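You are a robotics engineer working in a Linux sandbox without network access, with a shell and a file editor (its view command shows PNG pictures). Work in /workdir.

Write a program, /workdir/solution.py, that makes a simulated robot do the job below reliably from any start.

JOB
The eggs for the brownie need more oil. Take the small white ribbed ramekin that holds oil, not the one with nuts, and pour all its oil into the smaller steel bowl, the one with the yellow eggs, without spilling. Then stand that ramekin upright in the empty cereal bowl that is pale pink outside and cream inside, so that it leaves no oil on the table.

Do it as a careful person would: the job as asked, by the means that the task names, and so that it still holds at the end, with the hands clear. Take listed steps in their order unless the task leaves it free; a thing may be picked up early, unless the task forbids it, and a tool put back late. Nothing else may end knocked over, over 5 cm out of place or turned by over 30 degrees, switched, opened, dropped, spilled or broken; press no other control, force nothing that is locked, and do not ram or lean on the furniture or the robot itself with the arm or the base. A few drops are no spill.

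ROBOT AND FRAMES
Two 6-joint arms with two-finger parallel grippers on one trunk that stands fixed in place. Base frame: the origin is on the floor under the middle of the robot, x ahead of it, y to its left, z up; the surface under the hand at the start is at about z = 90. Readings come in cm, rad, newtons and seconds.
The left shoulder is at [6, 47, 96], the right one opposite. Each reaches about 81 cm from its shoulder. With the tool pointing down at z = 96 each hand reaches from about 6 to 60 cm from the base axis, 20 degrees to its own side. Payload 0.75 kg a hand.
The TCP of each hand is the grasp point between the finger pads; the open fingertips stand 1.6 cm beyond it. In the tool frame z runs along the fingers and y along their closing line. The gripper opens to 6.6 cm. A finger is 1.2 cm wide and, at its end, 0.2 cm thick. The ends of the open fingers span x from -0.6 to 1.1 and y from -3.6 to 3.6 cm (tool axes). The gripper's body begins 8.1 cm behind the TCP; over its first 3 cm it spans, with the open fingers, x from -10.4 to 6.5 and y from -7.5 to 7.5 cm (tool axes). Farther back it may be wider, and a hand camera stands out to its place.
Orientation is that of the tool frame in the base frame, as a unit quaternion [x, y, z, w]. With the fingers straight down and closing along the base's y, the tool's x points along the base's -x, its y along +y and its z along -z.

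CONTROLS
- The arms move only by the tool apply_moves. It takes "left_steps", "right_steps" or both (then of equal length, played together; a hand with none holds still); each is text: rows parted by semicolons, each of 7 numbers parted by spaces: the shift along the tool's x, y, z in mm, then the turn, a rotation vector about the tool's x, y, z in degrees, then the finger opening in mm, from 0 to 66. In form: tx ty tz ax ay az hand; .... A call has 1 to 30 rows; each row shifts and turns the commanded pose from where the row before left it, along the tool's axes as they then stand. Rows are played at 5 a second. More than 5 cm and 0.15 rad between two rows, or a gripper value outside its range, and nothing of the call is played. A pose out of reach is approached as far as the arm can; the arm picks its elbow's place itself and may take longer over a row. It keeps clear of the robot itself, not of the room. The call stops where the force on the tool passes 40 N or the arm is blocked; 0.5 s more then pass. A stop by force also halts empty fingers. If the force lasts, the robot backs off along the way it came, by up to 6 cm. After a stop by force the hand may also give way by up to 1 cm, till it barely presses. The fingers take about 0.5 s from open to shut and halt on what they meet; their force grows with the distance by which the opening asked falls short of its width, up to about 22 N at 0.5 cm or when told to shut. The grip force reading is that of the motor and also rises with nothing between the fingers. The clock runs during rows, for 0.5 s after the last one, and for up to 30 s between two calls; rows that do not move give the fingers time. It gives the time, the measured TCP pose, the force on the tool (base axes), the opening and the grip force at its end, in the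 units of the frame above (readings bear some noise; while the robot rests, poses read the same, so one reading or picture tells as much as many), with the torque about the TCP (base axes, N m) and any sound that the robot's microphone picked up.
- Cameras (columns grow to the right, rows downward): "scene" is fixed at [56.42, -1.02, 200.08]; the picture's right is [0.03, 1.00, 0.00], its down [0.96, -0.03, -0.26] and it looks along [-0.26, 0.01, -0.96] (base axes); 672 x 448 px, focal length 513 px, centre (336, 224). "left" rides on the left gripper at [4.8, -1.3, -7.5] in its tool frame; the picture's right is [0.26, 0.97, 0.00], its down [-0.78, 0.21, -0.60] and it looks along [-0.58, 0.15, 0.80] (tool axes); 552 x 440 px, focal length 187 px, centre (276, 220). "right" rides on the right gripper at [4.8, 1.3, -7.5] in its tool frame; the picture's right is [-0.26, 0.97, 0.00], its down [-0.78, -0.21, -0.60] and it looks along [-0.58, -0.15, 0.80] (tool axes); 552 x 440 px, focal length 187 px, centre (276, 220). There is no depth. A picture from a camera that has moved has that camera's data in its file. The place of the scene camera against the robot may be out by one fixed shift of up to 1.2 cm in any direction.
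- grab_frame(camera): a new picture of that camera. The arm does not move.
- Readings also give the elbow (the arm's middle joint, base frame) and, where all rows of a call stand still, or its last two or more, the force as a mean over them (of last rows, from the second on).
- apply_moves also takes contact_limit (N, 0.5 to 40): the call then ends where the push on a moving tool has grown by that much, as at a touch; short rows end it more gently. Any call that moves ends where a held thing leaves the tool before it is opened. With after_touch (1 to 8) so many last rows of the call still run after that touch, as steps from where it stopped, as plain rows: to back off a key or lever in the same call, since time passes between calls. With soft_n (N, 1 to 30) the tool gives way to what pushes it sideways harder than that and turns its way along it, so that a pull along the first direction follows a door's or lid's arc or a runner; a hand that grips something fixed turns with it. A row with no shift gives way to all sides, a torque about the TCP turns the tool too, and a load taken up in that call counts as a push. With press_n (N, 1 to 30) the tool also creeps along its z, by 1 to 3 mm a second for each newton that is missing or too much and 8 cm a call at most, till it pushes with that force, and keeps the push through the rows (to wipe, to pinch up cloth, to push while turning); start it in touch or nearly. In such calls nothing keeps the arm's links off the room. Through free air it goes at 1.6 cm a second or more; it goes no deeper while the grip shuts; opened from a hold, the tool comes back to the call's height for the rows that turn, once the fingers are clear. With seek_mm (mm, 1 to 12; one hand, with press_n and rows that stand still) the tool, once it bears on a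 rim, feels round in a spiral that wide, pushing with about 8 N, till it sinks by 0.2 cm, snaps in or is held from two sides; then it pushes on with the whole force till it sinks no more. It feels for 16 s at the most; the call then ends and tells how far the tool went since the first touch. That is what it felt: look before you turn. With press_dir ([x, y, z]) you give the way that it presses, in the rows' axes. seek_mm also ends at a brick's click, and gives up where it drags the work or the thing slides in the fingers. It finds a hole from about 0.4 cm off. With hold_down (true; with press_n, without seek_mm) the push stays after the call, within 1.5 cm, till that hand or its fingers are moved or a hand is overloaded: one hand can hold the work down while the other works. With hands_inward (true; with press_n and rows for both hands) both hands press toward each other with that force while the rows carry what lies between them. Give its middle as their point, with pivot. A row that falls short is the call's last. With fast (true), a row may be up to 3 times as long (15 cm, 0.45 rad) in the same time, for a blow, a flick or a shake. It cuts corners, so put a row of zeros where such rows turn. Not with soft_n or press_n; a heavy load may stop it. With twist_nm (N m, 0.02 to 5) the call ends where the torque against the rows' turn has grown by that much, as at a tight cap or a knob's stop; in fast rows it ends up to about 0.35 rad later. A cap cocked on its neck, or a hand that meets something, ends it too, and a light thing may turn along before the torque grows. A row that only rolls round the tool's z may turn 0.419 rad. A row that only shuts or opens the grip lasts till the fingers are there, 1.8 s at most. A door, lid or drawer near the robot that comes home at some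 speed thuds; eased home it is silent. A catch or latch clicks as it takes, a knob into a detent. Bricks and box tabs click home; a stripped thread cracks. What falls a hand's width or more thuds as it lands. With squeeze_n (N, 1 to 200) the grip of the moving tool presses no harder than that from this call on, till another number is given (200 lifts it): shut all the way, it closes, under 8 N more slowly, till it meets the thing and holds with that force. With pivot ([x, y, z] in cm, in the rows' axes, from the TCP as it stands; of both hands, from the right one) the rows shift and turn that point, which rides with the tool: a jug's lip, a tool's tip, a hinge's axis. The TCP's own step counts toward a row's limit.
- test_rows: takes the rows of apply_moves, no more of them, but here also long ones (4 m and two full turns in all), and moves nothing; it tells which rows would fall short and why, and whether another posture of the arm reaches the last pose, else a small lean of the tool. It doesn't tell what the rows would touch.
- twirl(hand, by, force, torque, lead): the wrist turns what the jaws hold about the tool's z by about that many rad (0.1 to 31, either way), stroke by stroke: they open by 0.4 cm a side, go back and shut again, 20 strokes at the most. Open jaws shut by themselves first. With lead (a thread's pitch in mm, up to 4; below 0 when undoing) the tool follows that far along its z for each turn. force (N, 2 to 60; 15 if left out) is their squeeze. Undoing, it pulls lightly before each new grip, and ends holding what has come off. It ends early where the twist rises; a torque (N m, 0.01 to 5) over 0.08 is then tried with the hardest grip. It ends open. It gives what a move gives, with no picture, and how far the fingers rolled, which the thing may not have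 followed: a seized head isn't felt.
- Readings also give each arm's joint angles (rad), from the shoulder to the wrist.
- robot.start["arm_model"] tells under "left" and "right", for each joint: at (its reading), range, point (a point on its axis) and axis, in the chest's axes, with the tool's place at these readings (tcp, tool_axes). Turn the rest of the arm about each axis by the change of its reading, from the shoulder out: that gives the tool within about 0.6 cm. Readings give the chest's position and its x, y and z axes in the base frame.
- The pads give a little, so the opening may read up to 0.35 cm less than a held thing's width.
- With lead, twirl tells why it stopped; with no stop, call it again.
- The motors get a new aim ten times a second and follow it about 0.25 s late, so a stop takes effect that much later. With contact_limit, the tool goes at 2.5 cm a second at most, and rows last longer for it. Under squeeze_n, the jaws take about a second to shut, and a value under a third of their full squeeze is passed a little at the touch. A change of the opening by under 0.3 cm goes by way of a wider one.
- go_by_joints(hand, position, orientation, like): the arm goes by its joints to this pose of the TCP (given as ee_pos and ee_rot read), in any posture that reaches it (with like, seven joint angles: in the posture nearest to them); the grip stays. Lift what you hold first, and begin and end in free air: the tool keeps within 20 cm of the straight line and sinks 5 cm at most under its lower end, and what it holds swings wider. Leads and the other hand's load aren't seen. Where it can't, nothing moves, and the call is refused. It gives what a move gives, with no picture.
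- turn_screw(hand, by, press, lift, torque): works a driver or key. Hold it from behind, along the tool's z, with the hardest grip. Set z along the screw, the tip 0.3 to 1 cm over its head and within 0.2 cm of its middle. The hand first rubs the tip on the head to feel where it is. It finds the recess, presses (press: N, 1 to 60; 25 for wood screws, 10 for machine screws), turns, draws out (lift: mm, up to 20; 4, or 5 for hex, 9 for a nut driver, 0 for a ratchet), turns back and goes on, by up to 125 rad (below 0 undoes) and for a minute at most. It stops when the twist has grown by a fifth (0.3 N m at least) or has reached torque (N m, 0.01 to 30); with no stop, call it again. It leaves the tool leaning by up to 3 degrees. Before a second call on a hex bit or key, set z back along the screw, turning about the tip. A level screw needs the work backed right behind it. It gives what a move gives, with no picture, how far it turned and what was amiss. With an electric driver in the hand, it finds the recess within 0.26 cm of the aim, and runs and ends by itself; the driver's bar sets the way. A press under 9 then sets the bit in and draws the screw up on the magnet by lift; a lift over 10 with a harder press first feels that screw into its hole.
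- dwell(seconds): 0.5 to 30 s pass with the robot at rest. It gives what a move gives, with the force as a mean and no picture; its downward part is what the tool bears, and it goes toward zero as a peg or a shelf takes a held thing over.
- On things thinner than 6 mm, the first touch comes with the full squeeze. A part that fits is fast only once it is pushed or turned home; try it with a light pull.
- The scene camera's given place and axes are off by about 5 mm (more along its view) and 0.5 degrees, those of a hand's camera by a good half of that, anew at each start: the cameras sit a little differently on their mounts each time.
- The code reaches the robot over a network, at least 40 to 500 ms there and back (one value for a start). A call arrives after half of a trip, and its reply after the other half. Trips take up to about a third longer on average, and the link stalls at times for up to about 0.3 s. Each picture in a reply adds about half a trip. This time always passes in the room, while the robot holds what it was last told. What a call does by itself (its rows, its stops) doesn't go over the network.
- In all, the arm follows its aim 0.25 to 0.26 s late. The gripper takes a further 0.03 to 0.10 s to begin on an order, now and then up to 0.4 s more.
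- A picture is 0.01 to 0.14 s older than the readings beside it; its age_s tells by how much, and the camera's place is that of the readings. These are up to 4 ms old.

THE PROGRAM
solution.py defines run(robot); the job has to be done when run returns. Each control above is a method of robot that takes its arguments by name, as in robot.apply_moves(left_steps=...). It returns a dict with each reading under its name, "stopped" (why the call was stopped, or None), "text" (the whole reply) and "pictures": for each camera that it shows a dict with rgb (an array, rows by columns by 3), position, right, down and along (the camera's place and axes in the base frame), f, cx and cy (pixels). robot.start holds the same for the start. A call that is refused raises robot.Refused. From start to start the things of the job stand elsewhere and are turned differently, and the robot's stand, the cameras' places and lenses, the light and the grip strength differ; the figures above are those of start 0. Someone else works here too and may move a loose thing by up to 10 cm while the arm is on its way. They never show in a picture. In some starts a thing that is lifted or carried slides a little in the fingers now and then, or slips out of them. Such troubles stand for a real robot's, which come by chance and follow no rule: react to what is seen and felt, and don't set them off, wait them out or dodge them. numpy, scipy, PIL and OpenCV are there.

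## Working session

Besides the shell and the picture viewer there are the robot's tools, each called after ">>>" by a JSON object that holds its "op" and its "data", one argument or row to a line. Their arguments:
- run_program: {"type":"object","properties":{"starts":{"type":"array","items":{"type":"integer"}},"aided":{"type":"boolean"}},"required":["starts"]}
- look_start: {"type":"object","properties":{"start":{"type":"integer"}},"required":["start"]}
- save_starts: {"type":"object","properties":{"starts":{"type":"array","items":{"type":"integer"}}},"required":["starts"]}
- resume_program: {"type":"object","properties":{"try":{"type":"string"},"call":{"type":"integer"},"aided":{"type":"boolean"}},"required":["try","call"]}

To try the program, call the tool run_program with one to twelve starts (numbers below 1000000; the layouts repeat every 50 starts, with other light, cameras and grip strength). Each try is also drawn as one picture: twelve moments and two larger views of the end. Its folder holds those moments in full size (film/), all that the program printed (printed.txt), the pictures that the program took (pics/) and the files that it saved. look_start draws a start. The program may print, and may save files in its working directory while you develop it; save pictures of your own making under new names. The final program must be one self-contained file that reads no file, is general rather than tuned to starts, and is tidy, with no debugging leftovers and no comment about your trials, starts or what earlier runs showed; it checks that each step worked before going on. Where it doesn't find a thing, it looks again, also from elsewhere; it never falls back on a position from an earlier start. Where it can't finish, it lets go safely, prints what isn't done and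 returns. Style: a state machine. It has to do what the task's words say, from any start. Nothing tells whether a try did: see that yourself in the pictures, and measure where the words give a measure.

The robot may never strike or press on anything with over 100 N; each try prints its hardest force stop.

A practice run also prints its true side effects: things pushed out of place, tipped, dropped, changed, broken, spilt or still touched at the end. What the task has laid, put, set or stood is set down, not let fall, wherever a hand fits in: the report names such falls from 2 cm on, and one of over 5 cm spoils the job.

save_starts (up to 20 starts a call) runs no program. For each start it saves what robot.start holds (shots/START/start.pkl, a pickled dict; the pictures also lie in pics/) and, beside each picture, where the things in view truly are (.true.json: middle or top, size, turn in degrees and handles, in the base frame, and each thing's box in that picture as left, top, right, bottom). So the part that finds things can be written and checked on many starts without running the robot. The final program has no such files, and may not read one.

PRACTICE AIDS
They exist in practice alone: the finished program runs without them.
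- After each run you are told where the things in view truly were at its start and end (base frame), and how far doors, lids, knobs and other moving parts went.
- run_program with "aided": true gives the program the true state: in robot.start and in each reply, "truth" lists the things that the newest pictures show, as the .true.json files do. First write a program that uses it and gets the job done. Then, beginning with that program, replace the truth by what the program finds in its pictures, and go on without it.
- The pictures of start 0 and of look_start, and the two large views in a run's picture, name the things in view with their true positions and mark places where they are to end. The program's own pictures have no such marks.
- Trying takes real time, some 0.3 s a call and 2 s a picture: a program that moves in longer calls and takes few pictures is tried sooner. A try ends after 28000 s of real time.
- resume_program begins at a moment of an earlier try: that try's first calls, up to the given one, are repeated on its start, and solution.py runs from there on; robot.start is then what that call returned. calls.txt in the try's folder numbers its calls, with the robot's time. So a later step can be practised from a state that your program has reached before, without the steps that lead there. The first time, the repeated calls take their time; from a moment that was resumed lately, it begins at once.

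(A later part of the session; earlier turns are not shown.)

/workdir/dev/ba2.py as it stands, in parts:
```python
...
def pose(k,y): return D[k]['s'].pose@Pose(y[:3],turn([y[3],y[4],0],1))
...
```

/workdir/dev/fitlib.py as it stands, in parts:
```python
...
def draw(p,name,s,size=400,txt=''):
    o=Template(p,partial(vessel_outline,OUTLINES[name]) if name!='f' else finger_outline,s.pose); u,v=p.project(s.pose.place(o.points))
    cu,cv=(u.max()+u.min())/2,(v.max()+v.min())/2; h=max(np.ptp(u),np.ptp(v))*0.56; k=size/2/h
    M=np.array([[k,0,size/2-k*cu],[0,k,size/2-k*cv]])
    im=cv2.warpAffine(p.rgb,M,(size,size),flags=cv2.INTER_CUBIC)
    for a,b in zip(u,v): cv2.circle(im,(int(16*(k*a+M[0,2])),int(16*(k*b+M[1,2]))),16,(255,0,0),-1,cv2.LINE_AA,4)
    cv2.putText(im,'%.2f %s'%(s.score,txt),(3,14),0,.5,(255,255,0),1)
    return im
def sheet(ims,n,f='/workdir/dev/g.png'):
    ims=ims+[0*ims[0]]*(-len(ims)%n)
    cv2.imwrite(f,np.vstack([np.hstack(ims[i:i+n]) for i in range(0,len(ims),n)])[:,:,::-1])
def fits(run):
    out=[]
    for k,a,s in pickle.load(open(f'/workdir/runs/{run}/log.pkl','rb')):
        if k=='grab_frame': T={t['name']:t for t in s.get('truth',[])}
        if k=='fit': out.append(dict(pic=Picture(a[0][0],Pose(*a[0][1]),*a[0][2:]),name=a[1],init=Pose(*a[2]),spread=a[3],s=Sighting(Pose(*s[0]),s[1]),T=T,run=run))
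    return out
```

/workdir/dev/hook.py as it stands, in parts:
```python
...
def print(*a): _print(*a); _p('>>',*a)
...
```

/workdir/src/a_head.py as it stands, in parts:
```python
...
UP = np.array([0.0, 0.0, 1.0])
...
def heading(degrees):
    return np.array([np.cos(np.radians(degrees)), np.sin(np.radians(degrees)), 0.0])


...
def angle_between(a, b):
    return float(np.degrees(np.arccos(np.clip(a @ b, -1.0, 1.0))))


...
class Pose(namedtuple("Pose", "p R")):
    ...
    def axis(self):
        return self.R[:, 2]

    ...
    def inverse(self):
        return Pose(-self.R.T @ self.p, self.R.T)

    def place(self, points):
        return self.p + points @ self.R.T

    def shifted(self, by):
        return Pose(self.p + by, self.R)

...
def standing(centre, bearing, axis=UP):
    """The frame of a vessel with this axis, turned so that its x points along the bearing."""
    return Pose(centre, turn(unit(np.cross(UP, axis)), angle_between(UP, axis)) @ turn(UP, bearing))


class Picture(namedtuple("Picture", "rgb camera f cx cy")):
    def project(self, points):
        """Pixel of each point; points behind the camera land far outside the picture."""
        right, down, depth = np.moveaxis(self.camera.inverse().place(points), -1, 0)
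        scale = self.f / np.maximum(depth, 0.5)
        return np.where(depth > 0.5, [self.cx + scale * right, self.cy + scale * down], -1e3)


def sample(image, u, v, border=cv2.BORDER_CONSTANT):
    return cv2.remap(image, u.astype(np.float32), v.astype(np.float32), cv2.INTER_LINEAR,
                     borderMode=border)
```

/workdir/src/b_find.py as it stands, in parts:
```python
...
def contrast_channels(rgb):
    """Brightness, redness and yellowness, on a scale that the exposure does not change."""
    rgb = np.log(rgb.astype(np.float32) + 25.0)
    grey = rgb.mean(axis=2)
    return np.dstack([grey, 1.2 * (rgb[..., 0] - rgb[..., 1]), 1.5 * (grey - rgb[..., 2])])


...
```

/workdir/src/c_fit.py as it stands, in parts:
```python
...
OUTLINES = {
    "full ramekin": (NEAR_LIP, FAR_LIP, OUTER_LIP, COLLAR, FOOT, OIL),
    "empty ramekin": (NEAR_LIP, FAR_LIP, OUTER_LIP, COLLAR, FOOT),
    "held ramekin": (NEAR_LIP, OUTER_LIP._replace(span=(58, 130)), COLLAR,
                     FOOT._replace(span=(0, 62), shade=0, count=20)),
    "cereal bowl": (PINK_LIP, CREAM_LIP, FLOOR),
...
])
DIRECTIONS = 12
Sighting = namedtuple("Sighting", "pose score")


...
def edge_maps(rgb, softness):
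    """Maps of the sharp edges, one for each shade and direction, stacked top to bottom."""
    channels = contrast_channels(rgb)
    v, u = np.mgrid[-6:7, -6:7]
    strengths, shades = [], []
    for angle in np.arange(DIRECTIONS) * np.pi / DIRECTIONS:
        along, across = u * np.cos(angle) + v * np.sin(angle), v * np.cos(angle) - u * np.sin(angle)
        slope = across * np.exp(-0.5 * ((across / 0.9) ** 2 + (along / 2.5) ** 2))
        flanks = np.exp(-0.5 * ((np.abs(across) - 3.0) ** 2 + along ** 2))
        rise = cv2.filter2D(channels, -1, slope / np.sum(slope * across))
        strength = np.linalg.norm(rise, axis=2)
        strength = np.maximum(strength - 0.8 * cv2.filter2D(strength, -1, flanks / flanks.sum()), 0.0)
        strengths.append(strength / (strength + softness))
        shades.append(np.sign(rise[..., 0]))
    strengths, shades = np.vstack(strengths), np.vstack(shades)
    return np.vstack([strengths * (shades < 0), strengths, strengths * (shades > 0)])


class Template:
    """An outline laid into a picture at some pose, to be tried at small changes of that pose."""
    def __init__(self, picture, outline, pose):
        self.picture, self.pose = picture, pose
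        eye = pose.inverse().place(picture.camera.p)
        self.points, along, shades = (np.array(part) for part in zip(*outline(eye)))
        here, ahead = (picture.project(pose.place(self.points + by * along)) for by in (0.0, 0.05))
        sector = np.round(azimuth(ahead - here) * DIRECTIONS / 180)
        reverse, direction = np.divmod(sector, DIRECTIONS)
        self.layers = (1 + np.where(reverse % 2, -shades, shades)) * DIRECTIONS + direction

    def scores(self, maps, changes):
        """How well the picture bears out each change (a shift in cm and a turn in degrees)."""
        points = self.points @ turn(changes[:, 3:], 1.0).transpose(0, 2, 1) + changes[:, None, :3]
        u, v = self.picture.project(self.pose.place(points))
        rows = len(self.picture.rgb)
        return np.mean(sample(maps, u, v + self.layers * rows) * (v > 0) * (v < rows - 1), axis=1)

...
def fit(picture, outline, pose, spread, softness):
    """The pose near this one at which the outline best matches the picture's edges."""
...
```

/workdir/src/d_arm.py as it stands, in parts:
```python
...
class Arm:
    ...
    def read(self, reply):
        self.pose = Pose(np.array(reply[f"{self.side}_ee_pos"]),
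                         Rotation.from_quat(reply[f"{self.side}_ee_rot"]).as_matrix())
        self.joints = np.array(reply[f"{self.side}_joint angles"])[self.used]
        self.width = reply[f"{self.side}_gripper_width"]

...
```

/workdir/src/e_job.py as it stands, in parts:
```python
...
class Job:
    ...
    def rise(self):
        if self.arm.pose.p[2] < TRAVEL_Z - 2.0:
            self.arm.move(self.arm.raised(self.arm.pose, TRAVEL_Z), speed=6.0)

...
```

```bash
cd /workdir && cat src/d_arm.py
```

```text
# ---------------------------------------------------------------- moving an arm

class Arm:
    """Follows tool paths, leading each soft joint by as much as friction holds it back."""

    SHOULDER, ELBOW, WRIST = 1, 2, 4
    BENT_ELBOW = 0.95
    # The lead (rad) that each joint needs to turn backward and forward, and what a load adds.
    LEADS = np.array([[-0.003, -0.034, -0.009, -0.005, -0.011, -0.004],
                      [0.003, 0.0, 0.009, 0.005, 0.0, 0.004]])
    LOAD = np.array([[0.0, -0.016, -0.006, 0.0, -0.003, 0.0],
                     [0.0, -0.004, -0.002, 0.0, -0.003, 0.0]])

    def __init__(self, robot, side):
        self.robot, self.side = robot, side
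        model = robot.start["arm_model"][side]
        chest = np.array(robot.start["chest position"])
        self.used = [i for i, axis in enumerate(model["axis"]) if any(axis)]
        self.zero = np.array(model["at"])[self.used]
        self.pivots = np.array(model["point"])[self.used] + chest
        self.axes = unit(np.array(model["axis"])[self.used])
        self.tool = Pose(np.array(model["tcp"]) + chest,
                         Rotation.from_matrix(np.array(model["tool_axes"]).T).as_matrix())
        self.shoulder, elbow, wrist = self.pivots[[self.SHOULDER, self.ELBOW, self.WRIST]]
        self.hand_length = np.linalg.norm(self.tool.p - wrist)
        self.span = np.linalg.norm(elbow - self.shoulder) + np.linalg.norm(wrist - elbow)
        self.leads, self.loaded = self.LEADS.copy(), False
        self.read(robot.start)
        self.command = self.pose
        self.opening = min(self.width, 6.6)

    def read(self, reply):
        self.pose = Pose(np.array(reply[f"{self.side}_ee_pos"]),
                         Rotation.from_quat(reply[f"{self.side}_ee_rot"]).as_matrix())
        self.joints = np.array(reply[f"{self.side}_joint angles"])[self.used]
        self.width = reply[f"{self.side}_gripper_width"]

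    def forward(self, joints):
        """The tool's pose and its Jacobian, with turns weighted by the hand's length."""
        link, axes, pivots = Pose(np.zeros(3), np.eye(3)), [], []
        turns = Rotation.from_rotvec(self.axes * (joints - self.zero)[:, None]).as_matrix()
        for R, axis, pivot in zip(turns, self.axes, self.pivots):
            axes.append(link.R @ axis)
            pivots.append(link.p + link.R @ pivot)
            link = link @ Pose(pivot - R @ pivot, R)
        tool, axes = link @ self.tool, np.array(axes)
        return tool, np.hstack([np.cross(axes, tool.p - pivots), self.hand_length * axes]).T

    def solve(self, pose, joints):
        for _ in range(40):
            tool, jacobian = self.forward(joints)
            error = np.r_[pose.p - tool.p, self.hand_length * tool.R @ tool.step_to(pose)[1]]
            if np.linalg.norm(error) < 0.002:
                break
            step = np.linalg.solve(jacobian.T @ jacobian + 0.3 * np.eye(6), jacobian.T @ error)
            joints = joints + step * min(1.0, 0.2 / np.abs(step).max())
        if np.linalg.norm(error) > 0.1:
            raise Setback("a pose is out of reach")
        return joints

    def wrist_offset(self, pose):
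        return pose.p - self.hand_length * pose.axis - self.shoulder

    def stretch(self, pose):
        return np.linalg.norm(self.wrist_offset(pose))

    def at_stretch(self, pose, stretch):
        """The pose slid level toward or from the shoulder till the wrist is that far from it."""
        offset = self.wrist_offset(pose)
        level = offset * [1, 1, 0]
        return pose.shifted(unit(level) * np.sqrt(stretch ** 2 - offset[2] ** 2) - level)

    def raised(self, pose, z):
        """The pose lifted to at least that height, and drawn in where that would strain the arm."""
        high = pose.shifted(max(z - pose.p[2], 0.0) * UP)
        limit = max(self.stretch(pose), self.span - 4.0)
        return self.at_stretch(high, min(self.stretch(high), limit))

    def bearing(self, point):
        return azimuth(point - self.shoulder)

    def play(self, aims):
        """Send one row for each aim of the tool."""
        rows = []
        for aim in aims:
            shift, spin = self.command.step_to(aim)
            rows.append(" ".join(f"{v:.3f}" for v in (*10 * shift, *np.degrees(spin), 10 * self.opening)))
            self.command = aim
        reply = self.robot.apply_moves(**{f"{self.side}_steps": "; ".join(rows)})
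        self.read(reply)
        if reply["stopped"] or "out of reach" in reply["text"]:
            self.command = self.pose
            raise Setback(reply["stopped"] or "a move fell short")

    def move(self, *poses, speed=12.0, spin=30.0, learn=True):
        """Pass through the poses at up to that many cm and degrees a second, easing in and out."""
        path, times, last = [self.joints], [0.0], self.pose
        for pose in poses:
            length, angle = (np.linalg.norm(part) for part in last.step_to(pose))
            count = int(max(length / 1.5, angle / 0.08)) + 1
            for i in range(1, count + 1):
                path.append(self.solve(last.toward(pose, i / count), path[-1]))
                times.append(times[-1] + max(length / speed, np.degrees(angle) / spin, 1e-3) / count)
            last = pose
        path = np.array(path)
        bounds = np.linspace(0, times[-1], int(times[-1] / 4.8) + 2)
        for begin, end in zip(bounds, bounds[1:]):
            count = int(np.ceil(5 * (end - begin))) + 3
            pace = np.minimum(np.minimum(np.arange(1, count + 1), np.arange(count, 0, -1)), 4)
            moments = begin + (end - begin) * np.r_[0, np.cumsum(pace)] / pace.sum()
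            self.track(np.array([np.interp(moments, times, joint) for joint in path.T]).T, learn)

    def track(self, path, learn):
        """Follow a path of joint angles, and learn the leads from where the joints come to rest."""
        steps = np.diff(path, axis=0)
        ways = np.sign(steps) * (np.abs(steps) > 0.03 * np.abs(steps).max(axis=1, keepdims=True))
        leads = self.leads + self.loaded * self.LOAD
        aims = path[1:] + leads.mean(axis=0) + ways * np.diff(leads, axis=0) / 2
        self.play([self.forward(joints)[0] for joints in (*aims, aims[-1])])
        steady = np.all(ways[-3:] == ways[-1], axis=0) & (ways[-1] * (self.joints - path[0]) > 0.01)
        misses = np.clip(path[-1] - self.joints, -0.02, 0.02)
        for joint in np.flatnonzero(steady & learn):
            self.leads[int(ways[-1, joint] > 0), joint] += 0.7 * misses[joint]

    def miss(self, pose):
        return np.linalg.norm(self.pose.p - pose.p)

    def settle(self, pose, tolerance):
        """Go to the pose, and make up for what the readings show to be left."""
        for _ in range(3):
            self.move(pose, speed=4.0)
            if self.miss(pose) < tolerance:
                return

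    def bend(self):
        """Leave a stretched posture upward, shoulder first and elbow second.

        With the arm nearly straight, the friction of both at once would read as a collision.
        """
        missing = self.BENT_ELBOW - self.joints[self.ELBOW]
        if missing < 0.04:
            return
        R = self.pose.R
        for joint, by in ((self.SHOULDER, -0.55 * missing), (self.ELBOW, missing)):
            swept = (self.forward(self.joints + np.eye(6)[joint] * by * share)[0]
                     for share in np.linspace(0.08, 1, 12))
            self.move(*(Pose(s.p + self.hand_length * (R[:, 2] - s.R[:, 2]), R) for s in swept), speed=8.0)

    def grip(self, opening, steps=1):
        for self.opening in np.linspace(self.opening, opening, steps + 1)[1:]:
            self.play([self.command] * 2)

    def park(self):
        """Go to this arm's own side, high over the table and out of the scene camera's way."""
        home = Pose(self.shoulder + [24.0, 0.0, 22.0], FINGERS_DOWN)
        if self.miss(home) > 6.0:
            self.move(home, speed=15.0)
```

```bash
cd /workdir && cat src/e_job.py; cat mk.sh tr.sh; cat dev/hook.py
```

```text
# ---------------------------------------------------------------- the job

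RAMEKIN = VESSELS["full ramekin"]
# The tool in the ramekin's frame while it pinches the wall.
PINCH = Pose(np.array([0.3, 4.15, -0.4]), turn([0, 1, 0], -35.0) @ FINGERS_DOWN)
# The parts of the hand that hang lowest, in the tool frame: fingertips, knuckles and camera.
LOW_PARTS = np.array([[x, side * y, z] for side in (-1, 1)
                      for x, y, z in ((0.5, 1.6, 1.6), (2.5, 6.5, -5.5), (7.0, 3.5, -8.0))])
WIDE_OPEN = 6.6
TRAVEL_Z = TABLE_Z + 17.0
MAX_SETBACKS = 10


class Pour:
    """The tool's path for a pour. The wrist keeps its distance, so that the elbow stays still."""

    TILTS = (0.0, 20.0, 40.0, 60.0, 80.0, 100.0, 125.0)
    FIRST_FLOW = 2
    # At each tilt: the spout's height over the bowl's rim, how far short of the bowl's middle
    # it is, and its bearing on the ramekin's rim.
    HEIGHTS = (7.5, 6.7, 5.0, 4.0, 3.5, 3.5, 4.5)
    SHORT_BY = (3.0, 3.0, 3.0, 1.5, 1.0, 1.0, 1.0)
    SPOUTS = (-135.0, -135.0, -135.0, -118.0, -102.0, -90.0, -75.0)

    def __init__(self, arm, bowl, hold):
        self.arm, self.bowl, self.hold = arm, bowl, hold
        yaws = np.arange(15.0, -45.0, -1.0)
        needs = np.array([[arm.stretch(self.ideal(tilt, yaw)) for yaw in yaws]
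                          for tilt in self.TILTS])
        first = needs[:self.FIRST_FLOW] = needs[self.FIRST_FLOW]
        self.stretch = min(np.clip(arm.span - 3.5, first.min(), first[0]), arm.span - 0.8)
        self.yaws = yaws[np.argmin(np.maximum(needs, self.stretch), axis=1)]
        spouts = np.array([(self.at(tilt) @ hold.inverse()).place(RAMEKIN.radius * self.spout(tilt))
                           for tilt in self.TILTS[self.FIRST_FLOW:]])
        if flat_distance(spouts, bowl).max() > 0.7 * VESSELS["egg bowl"].radius:
            raise Setback("the egg bowl is out of reach")

    def spout(self, tilt):
        return heading(np.interp(tilt, self.TILTS, self.SPOUTS))

    def ideal(self, tilt, yaw):
        height, short_by = (np.interp(tilt, self.TILTS, row) for row in (self.HEIGHTS, self.SHORT_BY))
        bearing, spout = self.arm.bearing(self.bowl), self.spout(tilt)
        R = turn(UP, bearing + yaw) @ turn(np.cross(UP, spout), tilt)
        place = standing(self.bowl, bearing).place([-short_by, 1.0, height])
        return Pose(place - RAMEKIN.radius * R @ spout, R) @ self.hold

    def at(self, tilt):
        yaw = np.interp(tilt, self.TILTS, self.yaws)
        return self.arm.at_stretch(self.ideal(tilt, yaw), self.stretch)

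    def between(self, begin, end):
        return [self.at(tilt) for tilt in np.linspace(begin, end, int(abs(end - begin) / 4) + 2)[1:]]


class Job:
    """A state machine: each state does one step, checks it, and returns the next state."""

    def __init__(self, robot):
        self.robot = robot
        self.arm, self.idle_arm = Arm(robot, "right"), Arm(robot, "left")
        self.eyes = Eyes(robot, self.arm)
        self.places = {}            # where each vessel was last seen from above
        self.offset = np.zeros(3)   # from such a place to where the arm's readings have it
        self.stand = None           # where the ramekin was picked up
        self.hold = None            # the tool in the ramekin's frame, while it is held
        self.seat = None            # where the ramekin is to stand in the cereal bowl
        self.emptied = self.seated = False
        self.setbacks = 0

    def run(self):
        state = self.survey
        while state:
            try:
                state = state()
            except (Setback, self.robot.Refused) as trouble:
                print(f"{state.__name__}: {trouble}")
                self.setbacks += 1
                state = self.recover if self.setbacks < MAX_SETBACKS + 4 else None
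        if not self.emptied:
            print("Not done: the oil has not all been poured into the egg bowl.")
        if not self.seated:
            print("Not done: the ramekin was not seen standing upright in the cereal bowl.")

    # ------------------------------------------------------------ states

    def survey(self):
        """Find the vessels with the scene camera or, failing that, with the hand camera."""
        self.idle_arm.park()
        self.arm.park()
        self.arm.grip(WIDE_OPEN)
        needed = {self.ramekin_name} | (set() if self.emptied else {"egg bowl", "cereal bowl"})
        others = {name for name in VESSELS if "ramekin" not in name}
        found = {}
        for picture in self.overviews():
            for name in (needed | others) - set(found):
                centre = find(picture, name, self.places.get(name))
                if centre is not None:
                    self.places[name] = found[name] = centre
            if needed <= set(found):
                return self.approach
        raise Setback(f"no camera shows the {' or the '.join(sorted(needed - set(found)))}")

    def approach(self):
        """Come down over the ramekin in two stages, measuring it at each."""
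        centre = self.places[self.ramekin_name]
        bearing = self.clear_bearing(centre)
        ramekin = standing(centre, bearing)
        self.travel((ramekin @ PINCH).shifted(8.0 * UP - 3.0 * heading(bearing)), speed=12.0)
        ramekin = measure(self.eyes.hand(), self.ramekin_name, ramekin, 1.2, 4.0)
        self.arm.settle((standing(ramekin.p, bearing, ramekin.axis) @ PINCH).shifted(4.5 * UP), 0.4)
        ramekin = measure(self.eyes.hand(), self.ramekin_name, ramekin, 0.5, 3.0)
        self.offset = ramekin.p - centre
        self.stand = standing(ramekin.p, bearing, ramekin.axis)
        return self.grasp

    def grasp(self):
        pinch = self.stand @ PINCH
        self.arm.grip(1.6 if self.emptied else 2.4)
        self.arm.move(pinch.shifted(0.3 * UP), speed=4.0)
        if self.arm.miss(pinch) > 1.3:
            raise Setback("the fingers did not get astride the ramekin's wall")
        self.arm.settle(pinch, 0.25)
        self.arm.grip(0.0, steps=3)
        self.hold, self.arm.loaded = PINCH, True
        self.check_hold(self.eyes.hand())
        return self.lift

    def lift(self):
        self.arm.move(self.arm.pose.shifted(2.5 * UP), speed=3.0)
        self.check_hold(self.eyes.hand())
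        self.rise()
        return self.aim if self.emptied else self.carry

    def carry(self):
        """Bring the ramekin to the egg bowl, and make sure that the bowl is still there."""
        self.check_hold(self.eyes.hand())
        plan = self.plan_pour()
        self.travel(plan.at(0.0))
        if flat_distance(self.relocate("egg bowl"), plan.bowl) > 1.5:
            raise Setback("the egg bowl has been moved")
        return self.pour

    def pour(self):
        """Tip the ramekin slowly, stopping short of the flow to see how it sits in the fingers."""
        plan = self.plan_pour()
        self.arm.move(plan.at(0.0), *plan.between(0.0, 20.0), speed=6.0, spin=15.0)
        for tilt in (80.0, Pour.TILTS[-1]):
            self.check_hold(self.eyes.hand())
            self.arm.move(*self.plan_pour().between(self.tilt, tilt), speed=6.0, spin=10.0)
        return self.drain

    def drain(self):
        """Hold the ramekin mouth down till no more oil shows in it."""
        for _ in range(4):
            self.arm.read(self.robot.dwell(seconds=5.0))
            picture = self.eyes.hand()
            self.check_hold(picture)
            if mouth_colours(picture, self.held, RAMEKIN.radius)["yellow"] < 0.04 and self.tilt > 105:
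                self.emptied = True
                return self.level
        raise Setback("the ramekin has not run empty")

    def level(self):
        self.arm.move(*self.plan_pour().between(self.tilt, 0.0), speed=8.0, spin=25.0)
        self.check_hold(self.eyes.hand())
        return self.resume()

    def aim(self):
        """Hover over the cereal bowl, and measure it and the ramekin in the same pictures."""
        centre = self.relocate("cereal bowl")
        bearing = self.clear_bearing(centre)
        bowl = standing(centre, bearing)
        self.travel((bowl @ self.hold).shifted(8.5 * UP - 2.0 * heading(bearing)))
        bowl = self.sight_bowl(bowl, bearing, 1.2)
        self.arm.settle((bowl @ self.hold).shifted(6.5 * bowl.axis - 0.5 * heading(bearing)), 0.4)
        bowl = self.sight_bowl(bowl, bearing, 0.5)
        self.seat = bowl.shifted(0.15 * bowl.axis)
        return self.set_down

    def set_down(self):
        self.lower_to(self.seat)
        if self.arm.miss(self.seat @ self.hold) > 0.8:
            raise Setback("the ramekin did not get down to its seat")
        self.let_go()
        return self.verify

    def verify(self):
        ramekin = measure(self.eyes.hand(), "empty ramekin", self.seat, 0.6, 5.0)
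        if angle_between(ramekin.axis, self.seat.axis) > 10 or abs(ramekin.p[2] - self.seat.p[2]) > 1:
            raise Setback("the ramekin stands askew")
        self.seated = True
        return self.withdraw

    def withdraw(self):
        self.rise()
        self.arm.park()

    def put_back(self):
        """Stand the ramekin where it was picked up, to take it anew or to give up."""
        self.travel((self.stand @ self.hold).shifted(7.0 * UP))
        self.lower_to(self.stand)
        self.let_go()
        return self.recover

    def recover(self):
        """Get clear of the vessels, and take the job up from what the hand now holds."""
        if self.hold is None or not self.pinches():
            self.let_go()
        elif self.tilt > 15 and flat_distance(self.held.p, self.places["egg bowl"]) < 13:
            return self.level
        self.rise()
        return self.resume()

    def resume(self):
        spent = self.setbacks >= MAX_SETBACKS
        if self.hold is None:
            return self.withdraw if spent or self.seated else self.survey
        if spent or not (self.emptied or self.hold_is_sound()):
            return self.put_back
        return self.aim if self.emptied else self.carry

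    # ------------------------------------------------------------ what the states share

    @property
    def ramekin_name(self):
        return "empty ramekin" if self.emptied else "full ramekin"

    @property
    def held(self):
        return self.arm.pose @ self.hold.inverse()

    @property
    def tilt(self):
        return angle_between(self.held.axis, UP)

    def pinches(self):
        return 0.15 < self.arm.width < 1.5

    def hold_is_sound(self):
        shift, spin = PINCH.step_to(self.hold)
        return np.linalg.norm(shift) < 1.5 and np.degrees(np.linalg.norm(spin)) < 20

    def check_hold(self, picture):
        """Feel that the ramekin is between the fingers, and see how it sits there."""
        if not self.pinches():
            raise Setback("the fingers do not hold the ramekin")
        self.hold = measure(picture, "held ramekin", self.held, 0.4, 4.0).inverse() @ self.arm.pose

    def sight_bowl(self, bowl, bearing, shift):
        picture = self.eyes.hand()
        self.check_hold(picture)
        bowl = measure(picture, "cereal bowl", bowl, shift, 3.0)
        return standing(bowl.p, bearing, bowl.axis)

    def overviews(self):
        yield self.eyes.scene()
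        yield self.eyes.scene()
        for bearing in (20.0, 35.0, 50.0, 65.0):
            place = self.arm.shoulder + 48.0 * heading(bearing) + 20.0 * UP
            self.arm.move(Pose(place, turn(UP, bearing) @ turn([0, 1, 0], -20.0) @ FINGERS_DOWN))
            yield self.eyes.hand()

    def relocate(self, name):
        """Where a bowl stands now. If the arm hides it, carry the ramekin aside and look again."""
        centre = find(self.eyes.scene(), name, self.places[name])
        if centre is None:
            aside = np.r_[self.arm.shoulder[:2] + [34.0, 0.0], TRAVEL_Z + 2.0]
            self.travel(standing(aside, 0.0) @ self.hold)
            centre = find(self.eyes.scene(), name, self.places[name])
        if centre is None:
            raise Setback(f"the scene camera does not show the {name}")
        self.places[name] = centre
        return centre + self.offset

    def clear_bearing(self, centre):
        """A bearing from which the hand can pinch a ramekin there without touching a neighbour."""
        for aside in (0.0, -15.0, 15.0, -30.0, 30.0, -45.0, 45.0):
            bearing = self.arm.bearing(centre) + aside
            parts = (standing(centre, bearing) @ PINCH).place(LOW_PARTS)
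            if all(np.all((flat_distance(parts, place) > VESSELS[name].radius + 1.0)
                          | (parts[:, 2] > place[2] + 1.0))
                   for name, place in self.places.items()
                   if "ramekin" not in name
                   and not (name == "cereal bowl" and flat_distance(centre, place) < 4.0)):
                return bearing
        raise Setback("there is no room for the hand")

    def plan_pour(self):
        return Pour(self.arm, self.places["egg bowl"] + self.offset, self.hold)

    def rise(self):
        if self.arm.pose.p[2] < TRAVEL_Z - 2.0:
            self.arm.move(self.arm.raised(self.arm.pose, TRAVEL_Z), speed=6.0)

    def travel(self, goal, speed=7.0):
        """Go to the pose at a height where a held ramekin clears everything on the table."""
        self.rise()
        if self.hold is not None:
            self.arm.bend()
        self.arm.move(self.arm.raised(goal, TRAVEL_Z), goal, speed=speed)

    def lower_to(self, seat):
        goal = seat @ self.hold
        self.arm.move(goal.shifted(3.0 * seat.axis), speed=4.0)
        self.arm.settle(goal.shifted(1.2 * seat.axis), 0.25)
        self.arm.move(goal, speed=2.0, learn=False)

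    def let_go(self):
        """Open the fingers only a little, as there may be no more room, and draw them off upward."""
        if self.arm.opening < 1.0:
            self.arm.grip(self.arm.width + 0.5)
        self.hold, self.arm.loaded = None, False
        if self.arm.pose.p[2] < TABLE_Z + 9.0:
            self.arm.move(self.arm.pose.shifted(5.5 * UP), speed=3.0, learn=False)


def run(robot):
    Job(robot).run()
#!/bin/bash
cd /workdir; cat src/[a-y]*.py > solution.py; [ "$1" = dev ] && cat dev/hook.py $2 >> solution.py; python3 -m py_compile solution.py
#!/bin/bash
sed "s/('oil di', //; s/('cereal', /| /; s/ fit / /; s/ right / /" /workdir/runs/$1/trace.txt | tr -d '[](),' | tr -s ' ' | cut -c1-190


# ======== development hook
import pickle as _pk
np.set_printoptions(precision=2, suppress=True, linewidth=200)
_LOG=[]; _OUT=[]; _run=run; _fit=fit; _find=find; _move=Arm.move; _last={}; _mc=mouth_colours
def _p(*a): _OUT.append(' '.join(str(x) for x in a))
def _tr(r): return [(t['name'][:6],t['centre'],t['tilt']) for t in r.get('truth',[]) if t['name'] in ('oil dish','cereal bowl')]
class _Rob:
    def __init__(s,r): s._r=r; s.start=r.start; s.Refused=r.Refused; s.n=0
    def __getattr__(s,k):
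        f=getattr(s._r,k)
        def g(**kw):
            r=f(**kw); s.n+=1; _LOG.append((k,kw,r)); _last['n']=s.n
            if 't' in r: _last['r']=r
            if r['stopped'] or 'sound' in r['text'] or 'out of reach' in r['text']: _p('!!',s.n,[l for l in r['text'].split('\n') if not l.startswith(('left_','right_','chest','right joints','left joints'))])
            if k=='grab_frame': _p('  pic',s.n,kw['camera'],_tr(r))
            return r
        return g
def fit(picture,outline,pose,spread,softness):
    s=_fit(picture,outline,pose,spread,softness); r=_last['r']
    name='f' if outline is finger_outline else [k for k,v in OUTLINES.items() if v is outline.args[0]][0]
    T=Pose(np.array(r['right_ee_pos']),Rotation.from_quat(r['right_ee_rot']).as_matrix()); P=T@PINCH.inverse()
    _LOG.append(('fit',((picture.rgb,tuple(picture.camera),*picture[2:]),name,tuple(pose),spread),(tuple(s.pose),s.score)))
    _p('    fit',name[:4],s.pose.p,'d',s.pose.p-pose.p,'ax',np.degrees(s.pose.axis[:2]).round(1),'sc %.2f'%s.score,*(('hold',s.pose.inverse().place(T.p),np.degrees(P.R.T@s.pose.axis)[:2].round(1)) if name[0]=='h' else ()))
    return s
def find(picture,name,last=None):
    c=_find(picture,name,last)
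    if name not in ('large bowl','cake tin'): _p('    find',name,c)
    return c
def _mv(self,*poses,**k):
    try: return _move(self,*poses,**k)
    finally:
        r=_last.get('r') or self.robot.start
        _p(' mv',_last.get('n'),self.side[0],'t',r['t'],poses[-1].p.round(1),'err',self.pose.p-poses[-1].p,'F',np.round(r[self.side+'_force']),'w',self.width,'el %.2f'%self.joints[2],'lead',(1000*self.leads[:,1:3].T).round().astype(int).ravel())
Arm.move=_mv
def _wrap(n,f):
    def g(self,*a,**k): _p('==',n); return f(self,*a,**k)
    g.__name__=n; return g
for _n in ('survey','approach','grasp','lift','carry','pour','drain','level','aim','set_down','verify','withdraw','recover','put_back'):
    if hasattr(Job,_n): setattr(Job,_n,_wrap(_n,getattr(Job,_n)))
_grip=Arm.grip
def _g(self,o,*a,**k):
    peek='truth' in self.robot.start and self.loaded
    if peek: self.robot.grab_frame(camera='right')
    _grip(self,o,*a,**k)
    if peek: self.robot.grab_frame(camera='right')
Arm.grip=_g
_print=print
def print(*a): _print(*a); _p('>>',*a)
def run(robot):
    try: _run(_Rob(robot))
    finally:
        _pk.dump(_LOG,open('log.pkl','wb')); open('trace.txt','w').write('\n'.join(_OUT)+'\n')
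```

```bash
cd /workdir/dev && cat fitlib.py show.py lib.py; ls ../runs; cat ../shots/0/pics/*scene*.true.json | head -c 3000
```

```text
from lib import *
def pic(p): return Picture(p['rgb'],Pose(np.array(p['position']),np.array([p['right'],p['down'],p['along']]).T),p['f'],p['cx'],p['cy'])
def draw(p,name,s,size=400,txt=''):
    o=Template(p,partial(vessel_outline,OUTLINES[name]) if name!='f' else finger_outline,s.pose); u,v=p.project(s.pose.place(o.points))
    cu,cv=(u.max()+u.min())/2,(v.max()+v.min())/2; h=max(np.ptp(u),np.ptp(v))*0.56; k=size/2/h
    M=np.array([[k,0,size/2-k*cu],[0,k,size/2-k*cv]])
    im=cv2.warpAffine(p.rgb,M,(size,size),flags=cv2.INTER_CUBIC)
    for a,b in zip(u,v): cv2.circle(im,(int(16*(k*a+M[0,2])),int(16*(k*b+M[1,2]))),16,(255,0,0),-1,cv2.LINE_AA,4)
    cv2.putText(im,'%.2f %s'%(s.score,txt),(3,14),0,.5,(255,255,0),1)
    return im
def sheet(ims,n,f='/workdir/dev/g.png'):
    ims=ims+[0*ims[0]]*(-len(ims)%n)
    cv2.imwrite(f,np.vstack([np.hstack(ims[i:i+n]) for i in range(0,len(ims),n)])[:,:,::-1])
def fits(run):
    out=[]
    for k,a,s in pickle.load(open(f'/workdir/runs/{run}/log.pkl','rb')):
        if k=='grab_frame': T={t['name']:t for t in s.get('truth',[])}
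        if k=='fit': out.append(dict(pic=Picture(a[0][0],Pose(*a[0][1]),*a[0][2:]),name=a[1],init=Pose(*a[2]),spread=a[3],s=Sighting(Pose(*s[0]),s[1]),T=T,run=run))
    return out
from fitlib import *
F=[f for r in sys.argv[1].split(',') for f in fits(r)]
if len(sys.argv)>2: F=[F[int(i)] for i in sys.argv[2:]] if sys.argv[2].lstrip('-').isdigit() else [f for f in F if f['name'][:4] in sys.argv[2:]]
sheet([draw(f['pic'],f['name'],f['s'],300,f['run'][9:]) for f in F],min(6,len(F)))
import glob,pickle,json,os,sys,time
for _f in sorted(glob.glob('/workdir/src/[a-y]*.py')): exec(compile(open(_f).read(),_f,'exec'))
np.set_printoptions(precision=2, suppress=True, linewidth=170)
def shot(s):
    return pickle.load(open(f'/workdir/shots/{s}/start.pkl','rb')), {t['name']:t for t in json.load(open(f'/workdir/shots/{s}/pics/000_scene.true.json'))['things']}
TN={'ramekin':'oil dish','egg bowl':'small mixing bowl','cereal bowl':'pink bowl','large bowl':'large mixing bowl','cake tin':'cake tin'}
002_start4
003_start14
004_start14
007_start14
007_start3
007_start4
008_start14
009_start0
009_start14
009_start3
009_start5
010_start14
010_start3
010_start5
{"time_s": 0.0, "things": [{"name": "oil dish", "centre": [30.8, 9.0, 92.3], "size": [9.0, 8.8, 4.6], "yaw": -3.0, "tilt": 0, "foot_top_z": [90.0, 94.6], "box": [361, 221, 404, 266]}, {"name": "small mixing bowl", "centre": [48.2, 13.9, 95.0], "size": [21.9, 21.9, 9.2], "yaw": 90.0, "tilt": 0, "foot_top_z": [90.4, 99.6], "box": [358, 266, 472, 382]}, {"name": "pink bowl", "top": [51.8, -7.0, 90.7], "size": [4.9, 4.9], "yaw": 96.0}, {"name": "silicone spatula", "centre": [41.5, -44.5, 90.6], "size": [26.6, 5.4, 1.3], "yaw": -178.0, "tilt": 0, "foot_top_z": [90.0, 91.3], "handles": [[46.4, -44.3, 90.7]], "box": [120, 241, 146, 369]}, {"name":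 "whisk", "centre": [42.5, -54.0, 92.7], "size": [28.9, 5.6, 5.3], "yaw": 168.0, "tilt": 0, "foot_top_z": [90.0, 95.3], "handles": [[50.4, -55.5, 91.4]], "box": [61, 241, 109, 379]}, {"name": "large mixing bowl", "centre": [52.2, 38.4, 96.1], "size": [28.0, 28.0, 11.5], "yaw": 90.0, "tilt": 0, "foot_top_z": [90.4, 101.9], "box": [474, 265, 626, 419]}, {"name": "cake tin", "centre": [41.5, -28.5, 93.7], "size": [21.0, 20.7, 7.5], "yaw": 90.0, "tilt": 0, "foot_top_z": [90.0, 97.5], "box": [145, 244, 254, 350]}, {"name": "fork", "centre": [57.3, 44.4, 98.0], "size": [19.8, 2.8, 1.7], "yaw": -111.0, "tilt": 138, "foot_top_z": [90.8, 105.2], "box": [534, 351, 636, 385]}, {"name": "small hanging ring", "centre": [40.3, 20.1, 96.5], "moves": "turns", "axis": [-0.62, -0.79, 0.0], "pivot": [40.3, 20.1, 98.1], "now": 90.0, "shut_open": [8.0, 100.0]}, {"name": "wooden spoon", "centre": [59.5, -49.5, 90.8], "size": [29.9, 4.8, 1.6], "yaw": 93.0, "tilt": 0, "foot_top_z": [90.0, 91.6], "handles": [[59.8, -55.4, 90.6]], "box": [24, 376, 173, 402]}, {"name": "hazelnut dish", "centre": [42.0, 74.5, 92.3], "size": [9.0, 8.8, 4.6], "yaw": 90.0, "tilt": 0, "foot_top_z": [90.0, 94.6]}, {"name": "serving tray", "centre": [51.9, 27.2, 91.5], "size": [49.7, 29.0, 3.0], "yaw": 90.0, "tilt": 0, "foot_top_z": [90.0, 93.0], "handles": [[51.7, 3.0, 92.6], [52.1, 51.5, 92.6]], "box": [355, 268, 594, 421]}, {"name": "lid", "centre": [34.0, 85.0, 102.0], "size": [8.6, 8.6, 1.8], "yaw": 75.0, "tilt": 0, "foot_top_z": [101.1, 102.9]}, {"name": "large hanging ring", "centre": [63.2, 28.3, 99.2], "moves": "turns", "axis": [0.68, 0.74, 0.0], "pivot": [61.9, 29.6, 100.4], "now": 33.0, "shut_open": [8.0, 100.0], "box": [489, 391, 511, 412]}, {"name": "cocoa tin", "centre": [34.0, 85.0, 96.3], "size": [7.8, 7.8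, 12.6], "yaw": 75.0, "tilt": 0, "foot_top_z": [90.0, 102.6]}]}
```

```bash
cd /workdir/dev && python3 - <<'E'
from fitlib import *
F=[f for r in ('010_start5','010_start3','010_start14') for f in fits(r) if f['name']=='cereal bowl']
ims=[]
for f in F:
    p=f['pic']; im=p.rgb.copy()
    o=Template(p,partial(vessel_outline,OUTLINES['cereal bowl']),f['s'].pose); u,v=p.project(f['s'].pose.place(o.points))
    for a,b in zip(u,v): cv2.circle(im,(int(a),int(b)),1,(255,0,0),-1)
    cv2.putText(im,'%.2f %s'%(f['s'].score,f['run']),(3,430),0,.5,(255,255,0),1)
    ims.append(im)
print(len(ims))
sheet(ims[:9],3)
E
```

```text
12
```

View /workdir/dev/g.png

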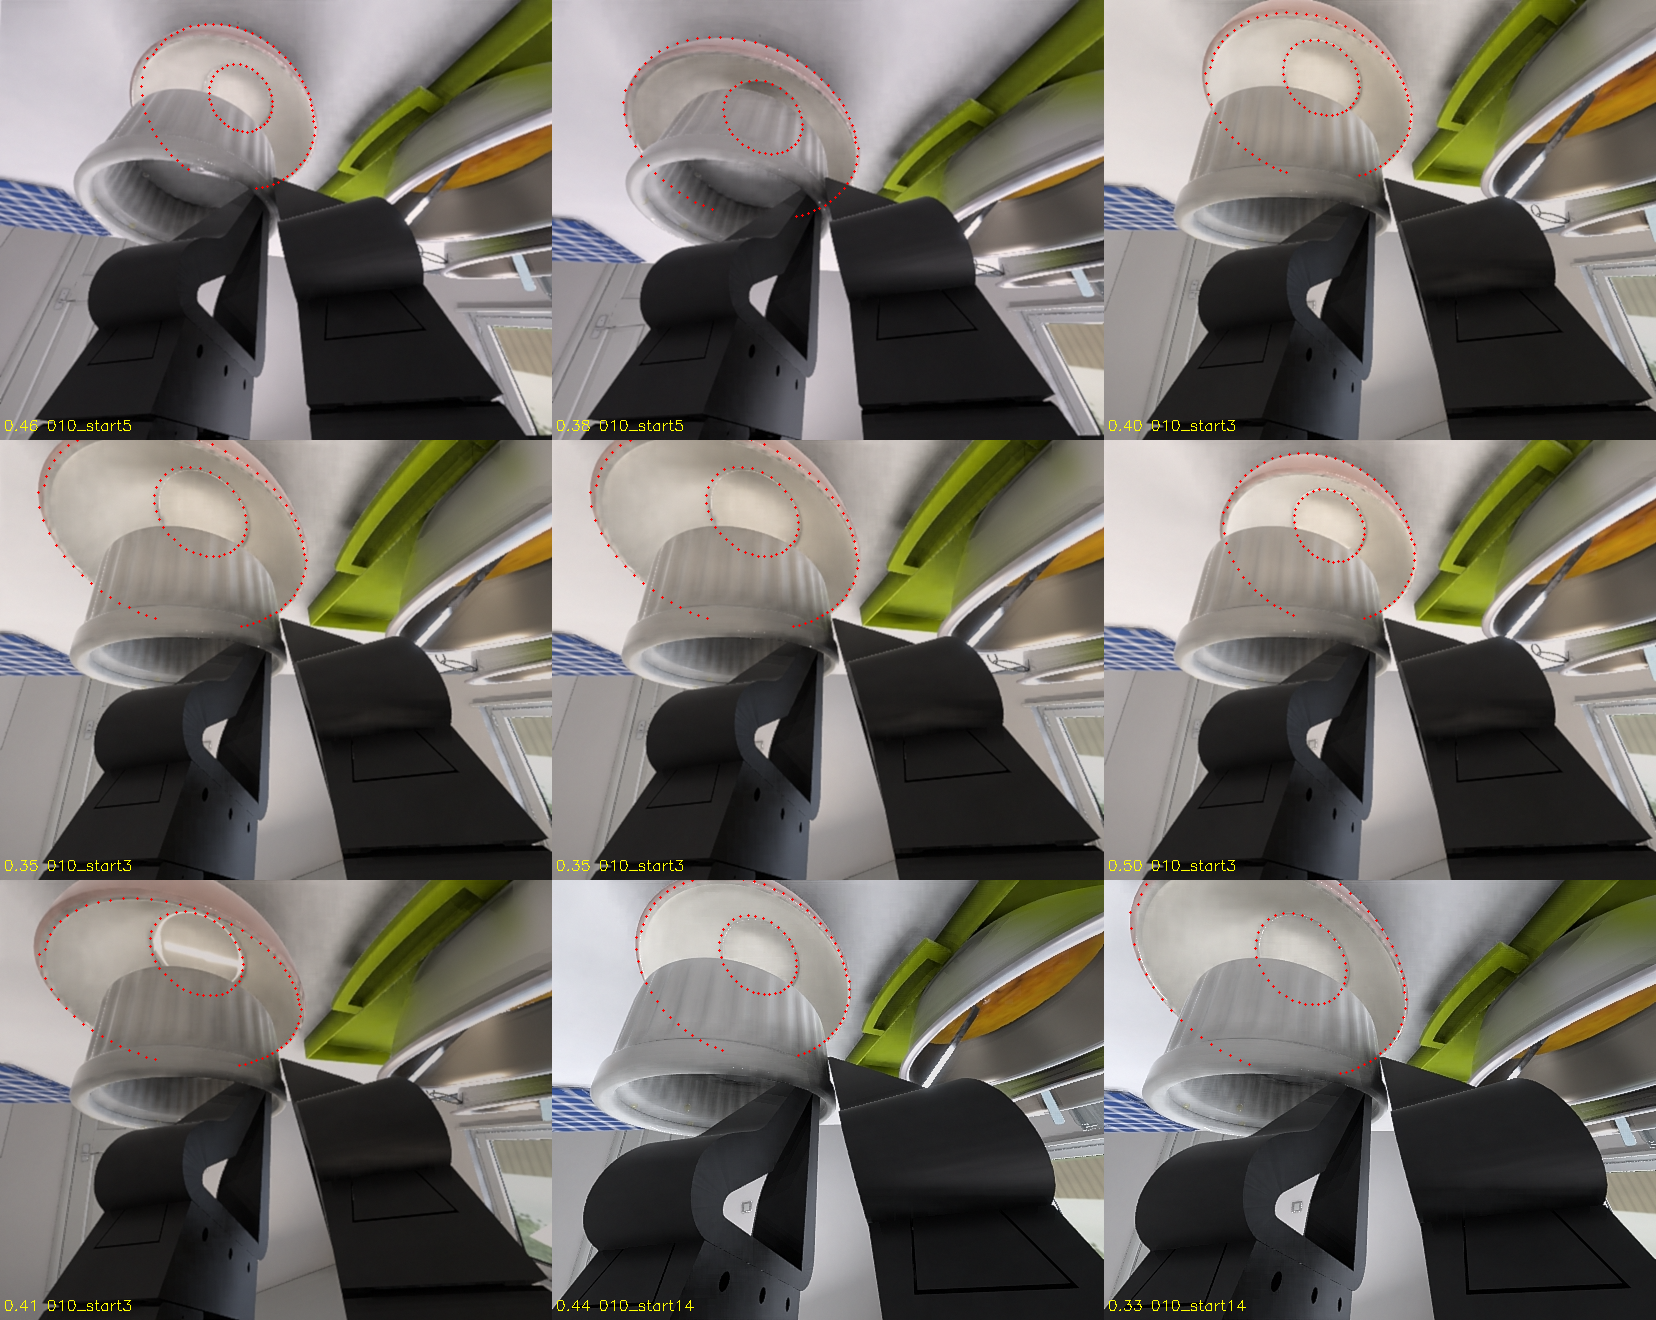

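```bash
cd /workdir && cp -r src dev/src_v3 && python3 - <<'E'
import re
p='src/a_head.py'; s=open(p).read()
s=s.replace('''class Picture(namedtuple("Picture", "rgb camera f cx cy")):
    def project''','''class Picture(namedtuple("Picture", "rgb camera f cx cy blocked", defaults=[None])):
    def behind(self, points):
        """The same picture, less the part that a thing with these corners blocks."""
        blocked = np.zeros(self.rgb.shape[:2], np.uint8)
        cv2.fillConvexPoly(blocked, cv2.convexHull(self.project(points).T.astype(np.int32)), 1)
        return self._replace(blocked=cv2.dilate(blocked, np.ones((9, 9))))

    def shows(self, points):
        clear = np.ones(self.rgb.shape[:2], np.uint8) if self.blocked is None else 1 - self.blocked
        return sample(clear, *self.project(points[None]))[0] > 0

    def project''')
open(p,'w').write(s)
p='src/c_fit.py'; s=open(p).read()
s=s.replace('shades.append(np.sign(rise[..., 0]))','shades.append(np.sign(rise[..., 0] - KRED * rise[..., 1]))')
s=s.replace('DIRECTIONS = 12\n','DIRECTIONS = 12\nKRED = 2.0\n')
s=s.replace('''        self.layers = (1 + np.where(reverse % 2, -shades, shades)) * DIRECTIONS + direction
''','''        self.layers = (1 + np.where(reverse % 2, -shades, shades)) * DIRECTIONS + direction
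        shown = picture.shows(pose.place(self.points))
        self.weights = shown / max(shown.sum(), 0.5 * len(shown))
''')
s=s.replace('return np.mean(sample(maps, u, v + self.layers * rows) * (v > 0) * (v < rows - 1), axis=1)','return (sample(maps, u, v + self.layers * rows) * (v > 0) * (v < rows - 1)) @ self.weights')
open(p,'w').write(s)
E
cd dev && cat > t_bowl.py <<'E'
from fitlib import *
import lib
runs=sys.argv[1].split(',')
ims=[]
BODY=np.array([4.5*heading(a)-h*UP for a in range(0,360,15) for h in (0,4.6)])
for r in runs:
    F=fits(r); seen=set()
    for i,f in enumerate(F):
        if f['name']=='held ramekin': H=f
        if f['name']!='cereal bowl' or id(H) in seen: continue
        seen.add(id(H))
        p=f['pic'].behind(H['s'].pose.place(BODY))
        o=partial(vessel_outline,OUTLINES['cereal bowl'])
        s=fit(p,o,f['init'],f['spread'],0.01)
        false=[fit(p,o,s.pose.shifted(7*heading(a)),np.array([1.2]*3+[3,3,.01])*2,0.01) for a in (0,90,180,270)]
        # ramekin middle in bowl frame with base azimuth
        B=standing(s.pose.p,0,s.pose.axis); mid=B.inverse().place(H['s'].pose.place(-2.3*UP))
        T=f['T']; tr=np.array(T['oil dish']['centre'])-np.r_[T['cereal bowl']['centre'][:2],96.1] if 'oil dish' in T and 'cereal bowl' in T else np.nan*mid
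        print(r,i,'old %.2f new %.2f'%(f['s'].score,s.score),'err',mid-tr,'tilt %.1f'%angle_between(s.pose.axis,H['s'].pose.axis),T.get('oil dish',{}).get('tilt'),'ax',np.degrees(s.pose.axis[:2]).round(1),'false',[(round(x.score,2),round(float(np.linalg.norm(x.pose.p-s.pose.p)),1)) for x in false])
        ims.append(draw(p,'cereal bowl',s,330))
sheet(ims,5)
E
python3 t_bowl.py 010_start5,010_start3,010_start14
```

```text
010_start5 11 old 0.46 new 0.56 err [0.46 0.33 1.56] tilt 3.3 6 ax [-1.1 -5.3] false [(0.0, 9.3), (0.47, 18.2), (0.3, 4.1), (0.09, 9.6)]
010_start5 13 old 0.38 new 0.50 err [0.37 0.1  0.87] tilt 2.2 4 ax [-1.4 -3.9] false [(0.0, 7.0), (0.37, 17.7), (0.31, 7.9), (0.02, 9.9)]
010_start3 11 old 0.40 new 0.52 err [ 0.25 -0.28  0.3 ] tilt 0.5 2 ax [0.1 0.7] false [(0.0, 7.0), (0.37, 14.2), (0.32, 10.5), (0.0, 3.3)]
010_start3 13 old 0.35 new 0.51 err [-0.04 -0.1   0.33] tilt 1.9 2 ax [ 1.9 -0.3] false [(0.0, 7.0), (0.53, 14.2), (0.15, 8.9), (0.3, 9.4)]
010_start3 16 old 0.50 new 0.58 err [ 0.24 -0.24  0.28] tilt 0.4 2 ax [0.3 0.5] false [(0.0, 7.0), (0.38, 13.8), (0.35, 9.3), (0.0, 4.1)]
010_start3 18 old 0.41 new 0.56 err [ 0.02 -0.02  0.13] tilt 5.7 7 ax [ 0.2 -0.4] false [(0.0, 7.0), (0.54, 13.3), (0.35, 3.8), (0.49, 0.4)]
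010_start14 11 old 0.44 new 0.61 err [ 0.25 -0.24  0.09] tilt 2.8 2 ax [-1.4  2.1] false [(0.0, 7.0), (0.47, 11.5), (0.32, 9.8), (0.03, 2.8)]
010_start14 13 old 0.33 new 0.49 err [0.14 0.07 0.09] tilt 0.6 1 ax [-1.3  1.1] false [(0.0, 7.0), (0.43, 12.3), (0.31, 6.8), (0.28, 13.9)]
010_start14 16 old 0.43 new 0.54 err [ 0.1  -0.05  0.19] tilt 6.1 4 ax [-0.8  1.5] false [(0.0, 7.0), (0.48, 12.8), (0.31, 9.7), (0.15, 10.4)]
010_start14 18 old 0.38 new 0.45 err [-0.04  0.17  0.38] tilt 2.7 2 ax [-1.2  0.6] false [(0.0, 7.0), (0.36, 14.1), (0.29, 9.5), (0.35, 13.7)]
```

View /workdir/dev/g.png

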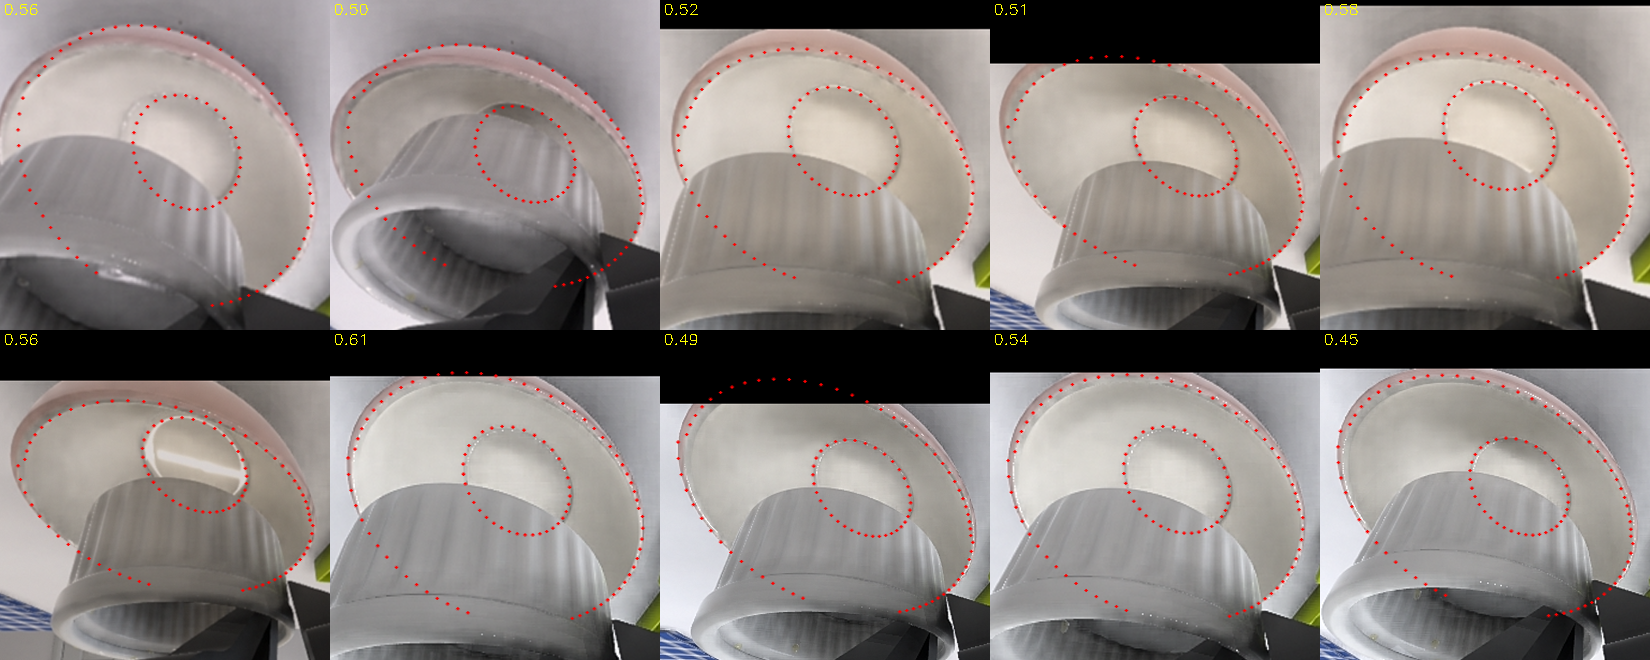

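```bash
cd /workdir/dev && python3 - <<'E'
from fitlib import *
F=[f for r in ('010_start5','010_start3','010_start14') for f in fits(r) if f['name']=='cereal bowl']
ims=[]
for i in (0,1,5,6,7,11):
    f=F[i]; p=f['pic']; c=cv2.GaussianBlur(contrast_channels(p.rgb),(0,0),0.8)[:230,20:380]
    g=lambda x,k: np.repeat(np.clip(128+k*(x-np.median(x)),0,255).astype(np.uint8)[...,None],3,2)
    L=cv2.GaussianBlur(np.log(p.rgb.astype(np.float32)+25),(0,0),0.8)[:230,20:380]
    ims+=[p.rgb[:230,20:380],g(c[...,1],700),g(c[...,2],1000),g(L[...,1]-L[...,2],1000)]
sheet(ims,4)
E
```

```text
(no output)
```

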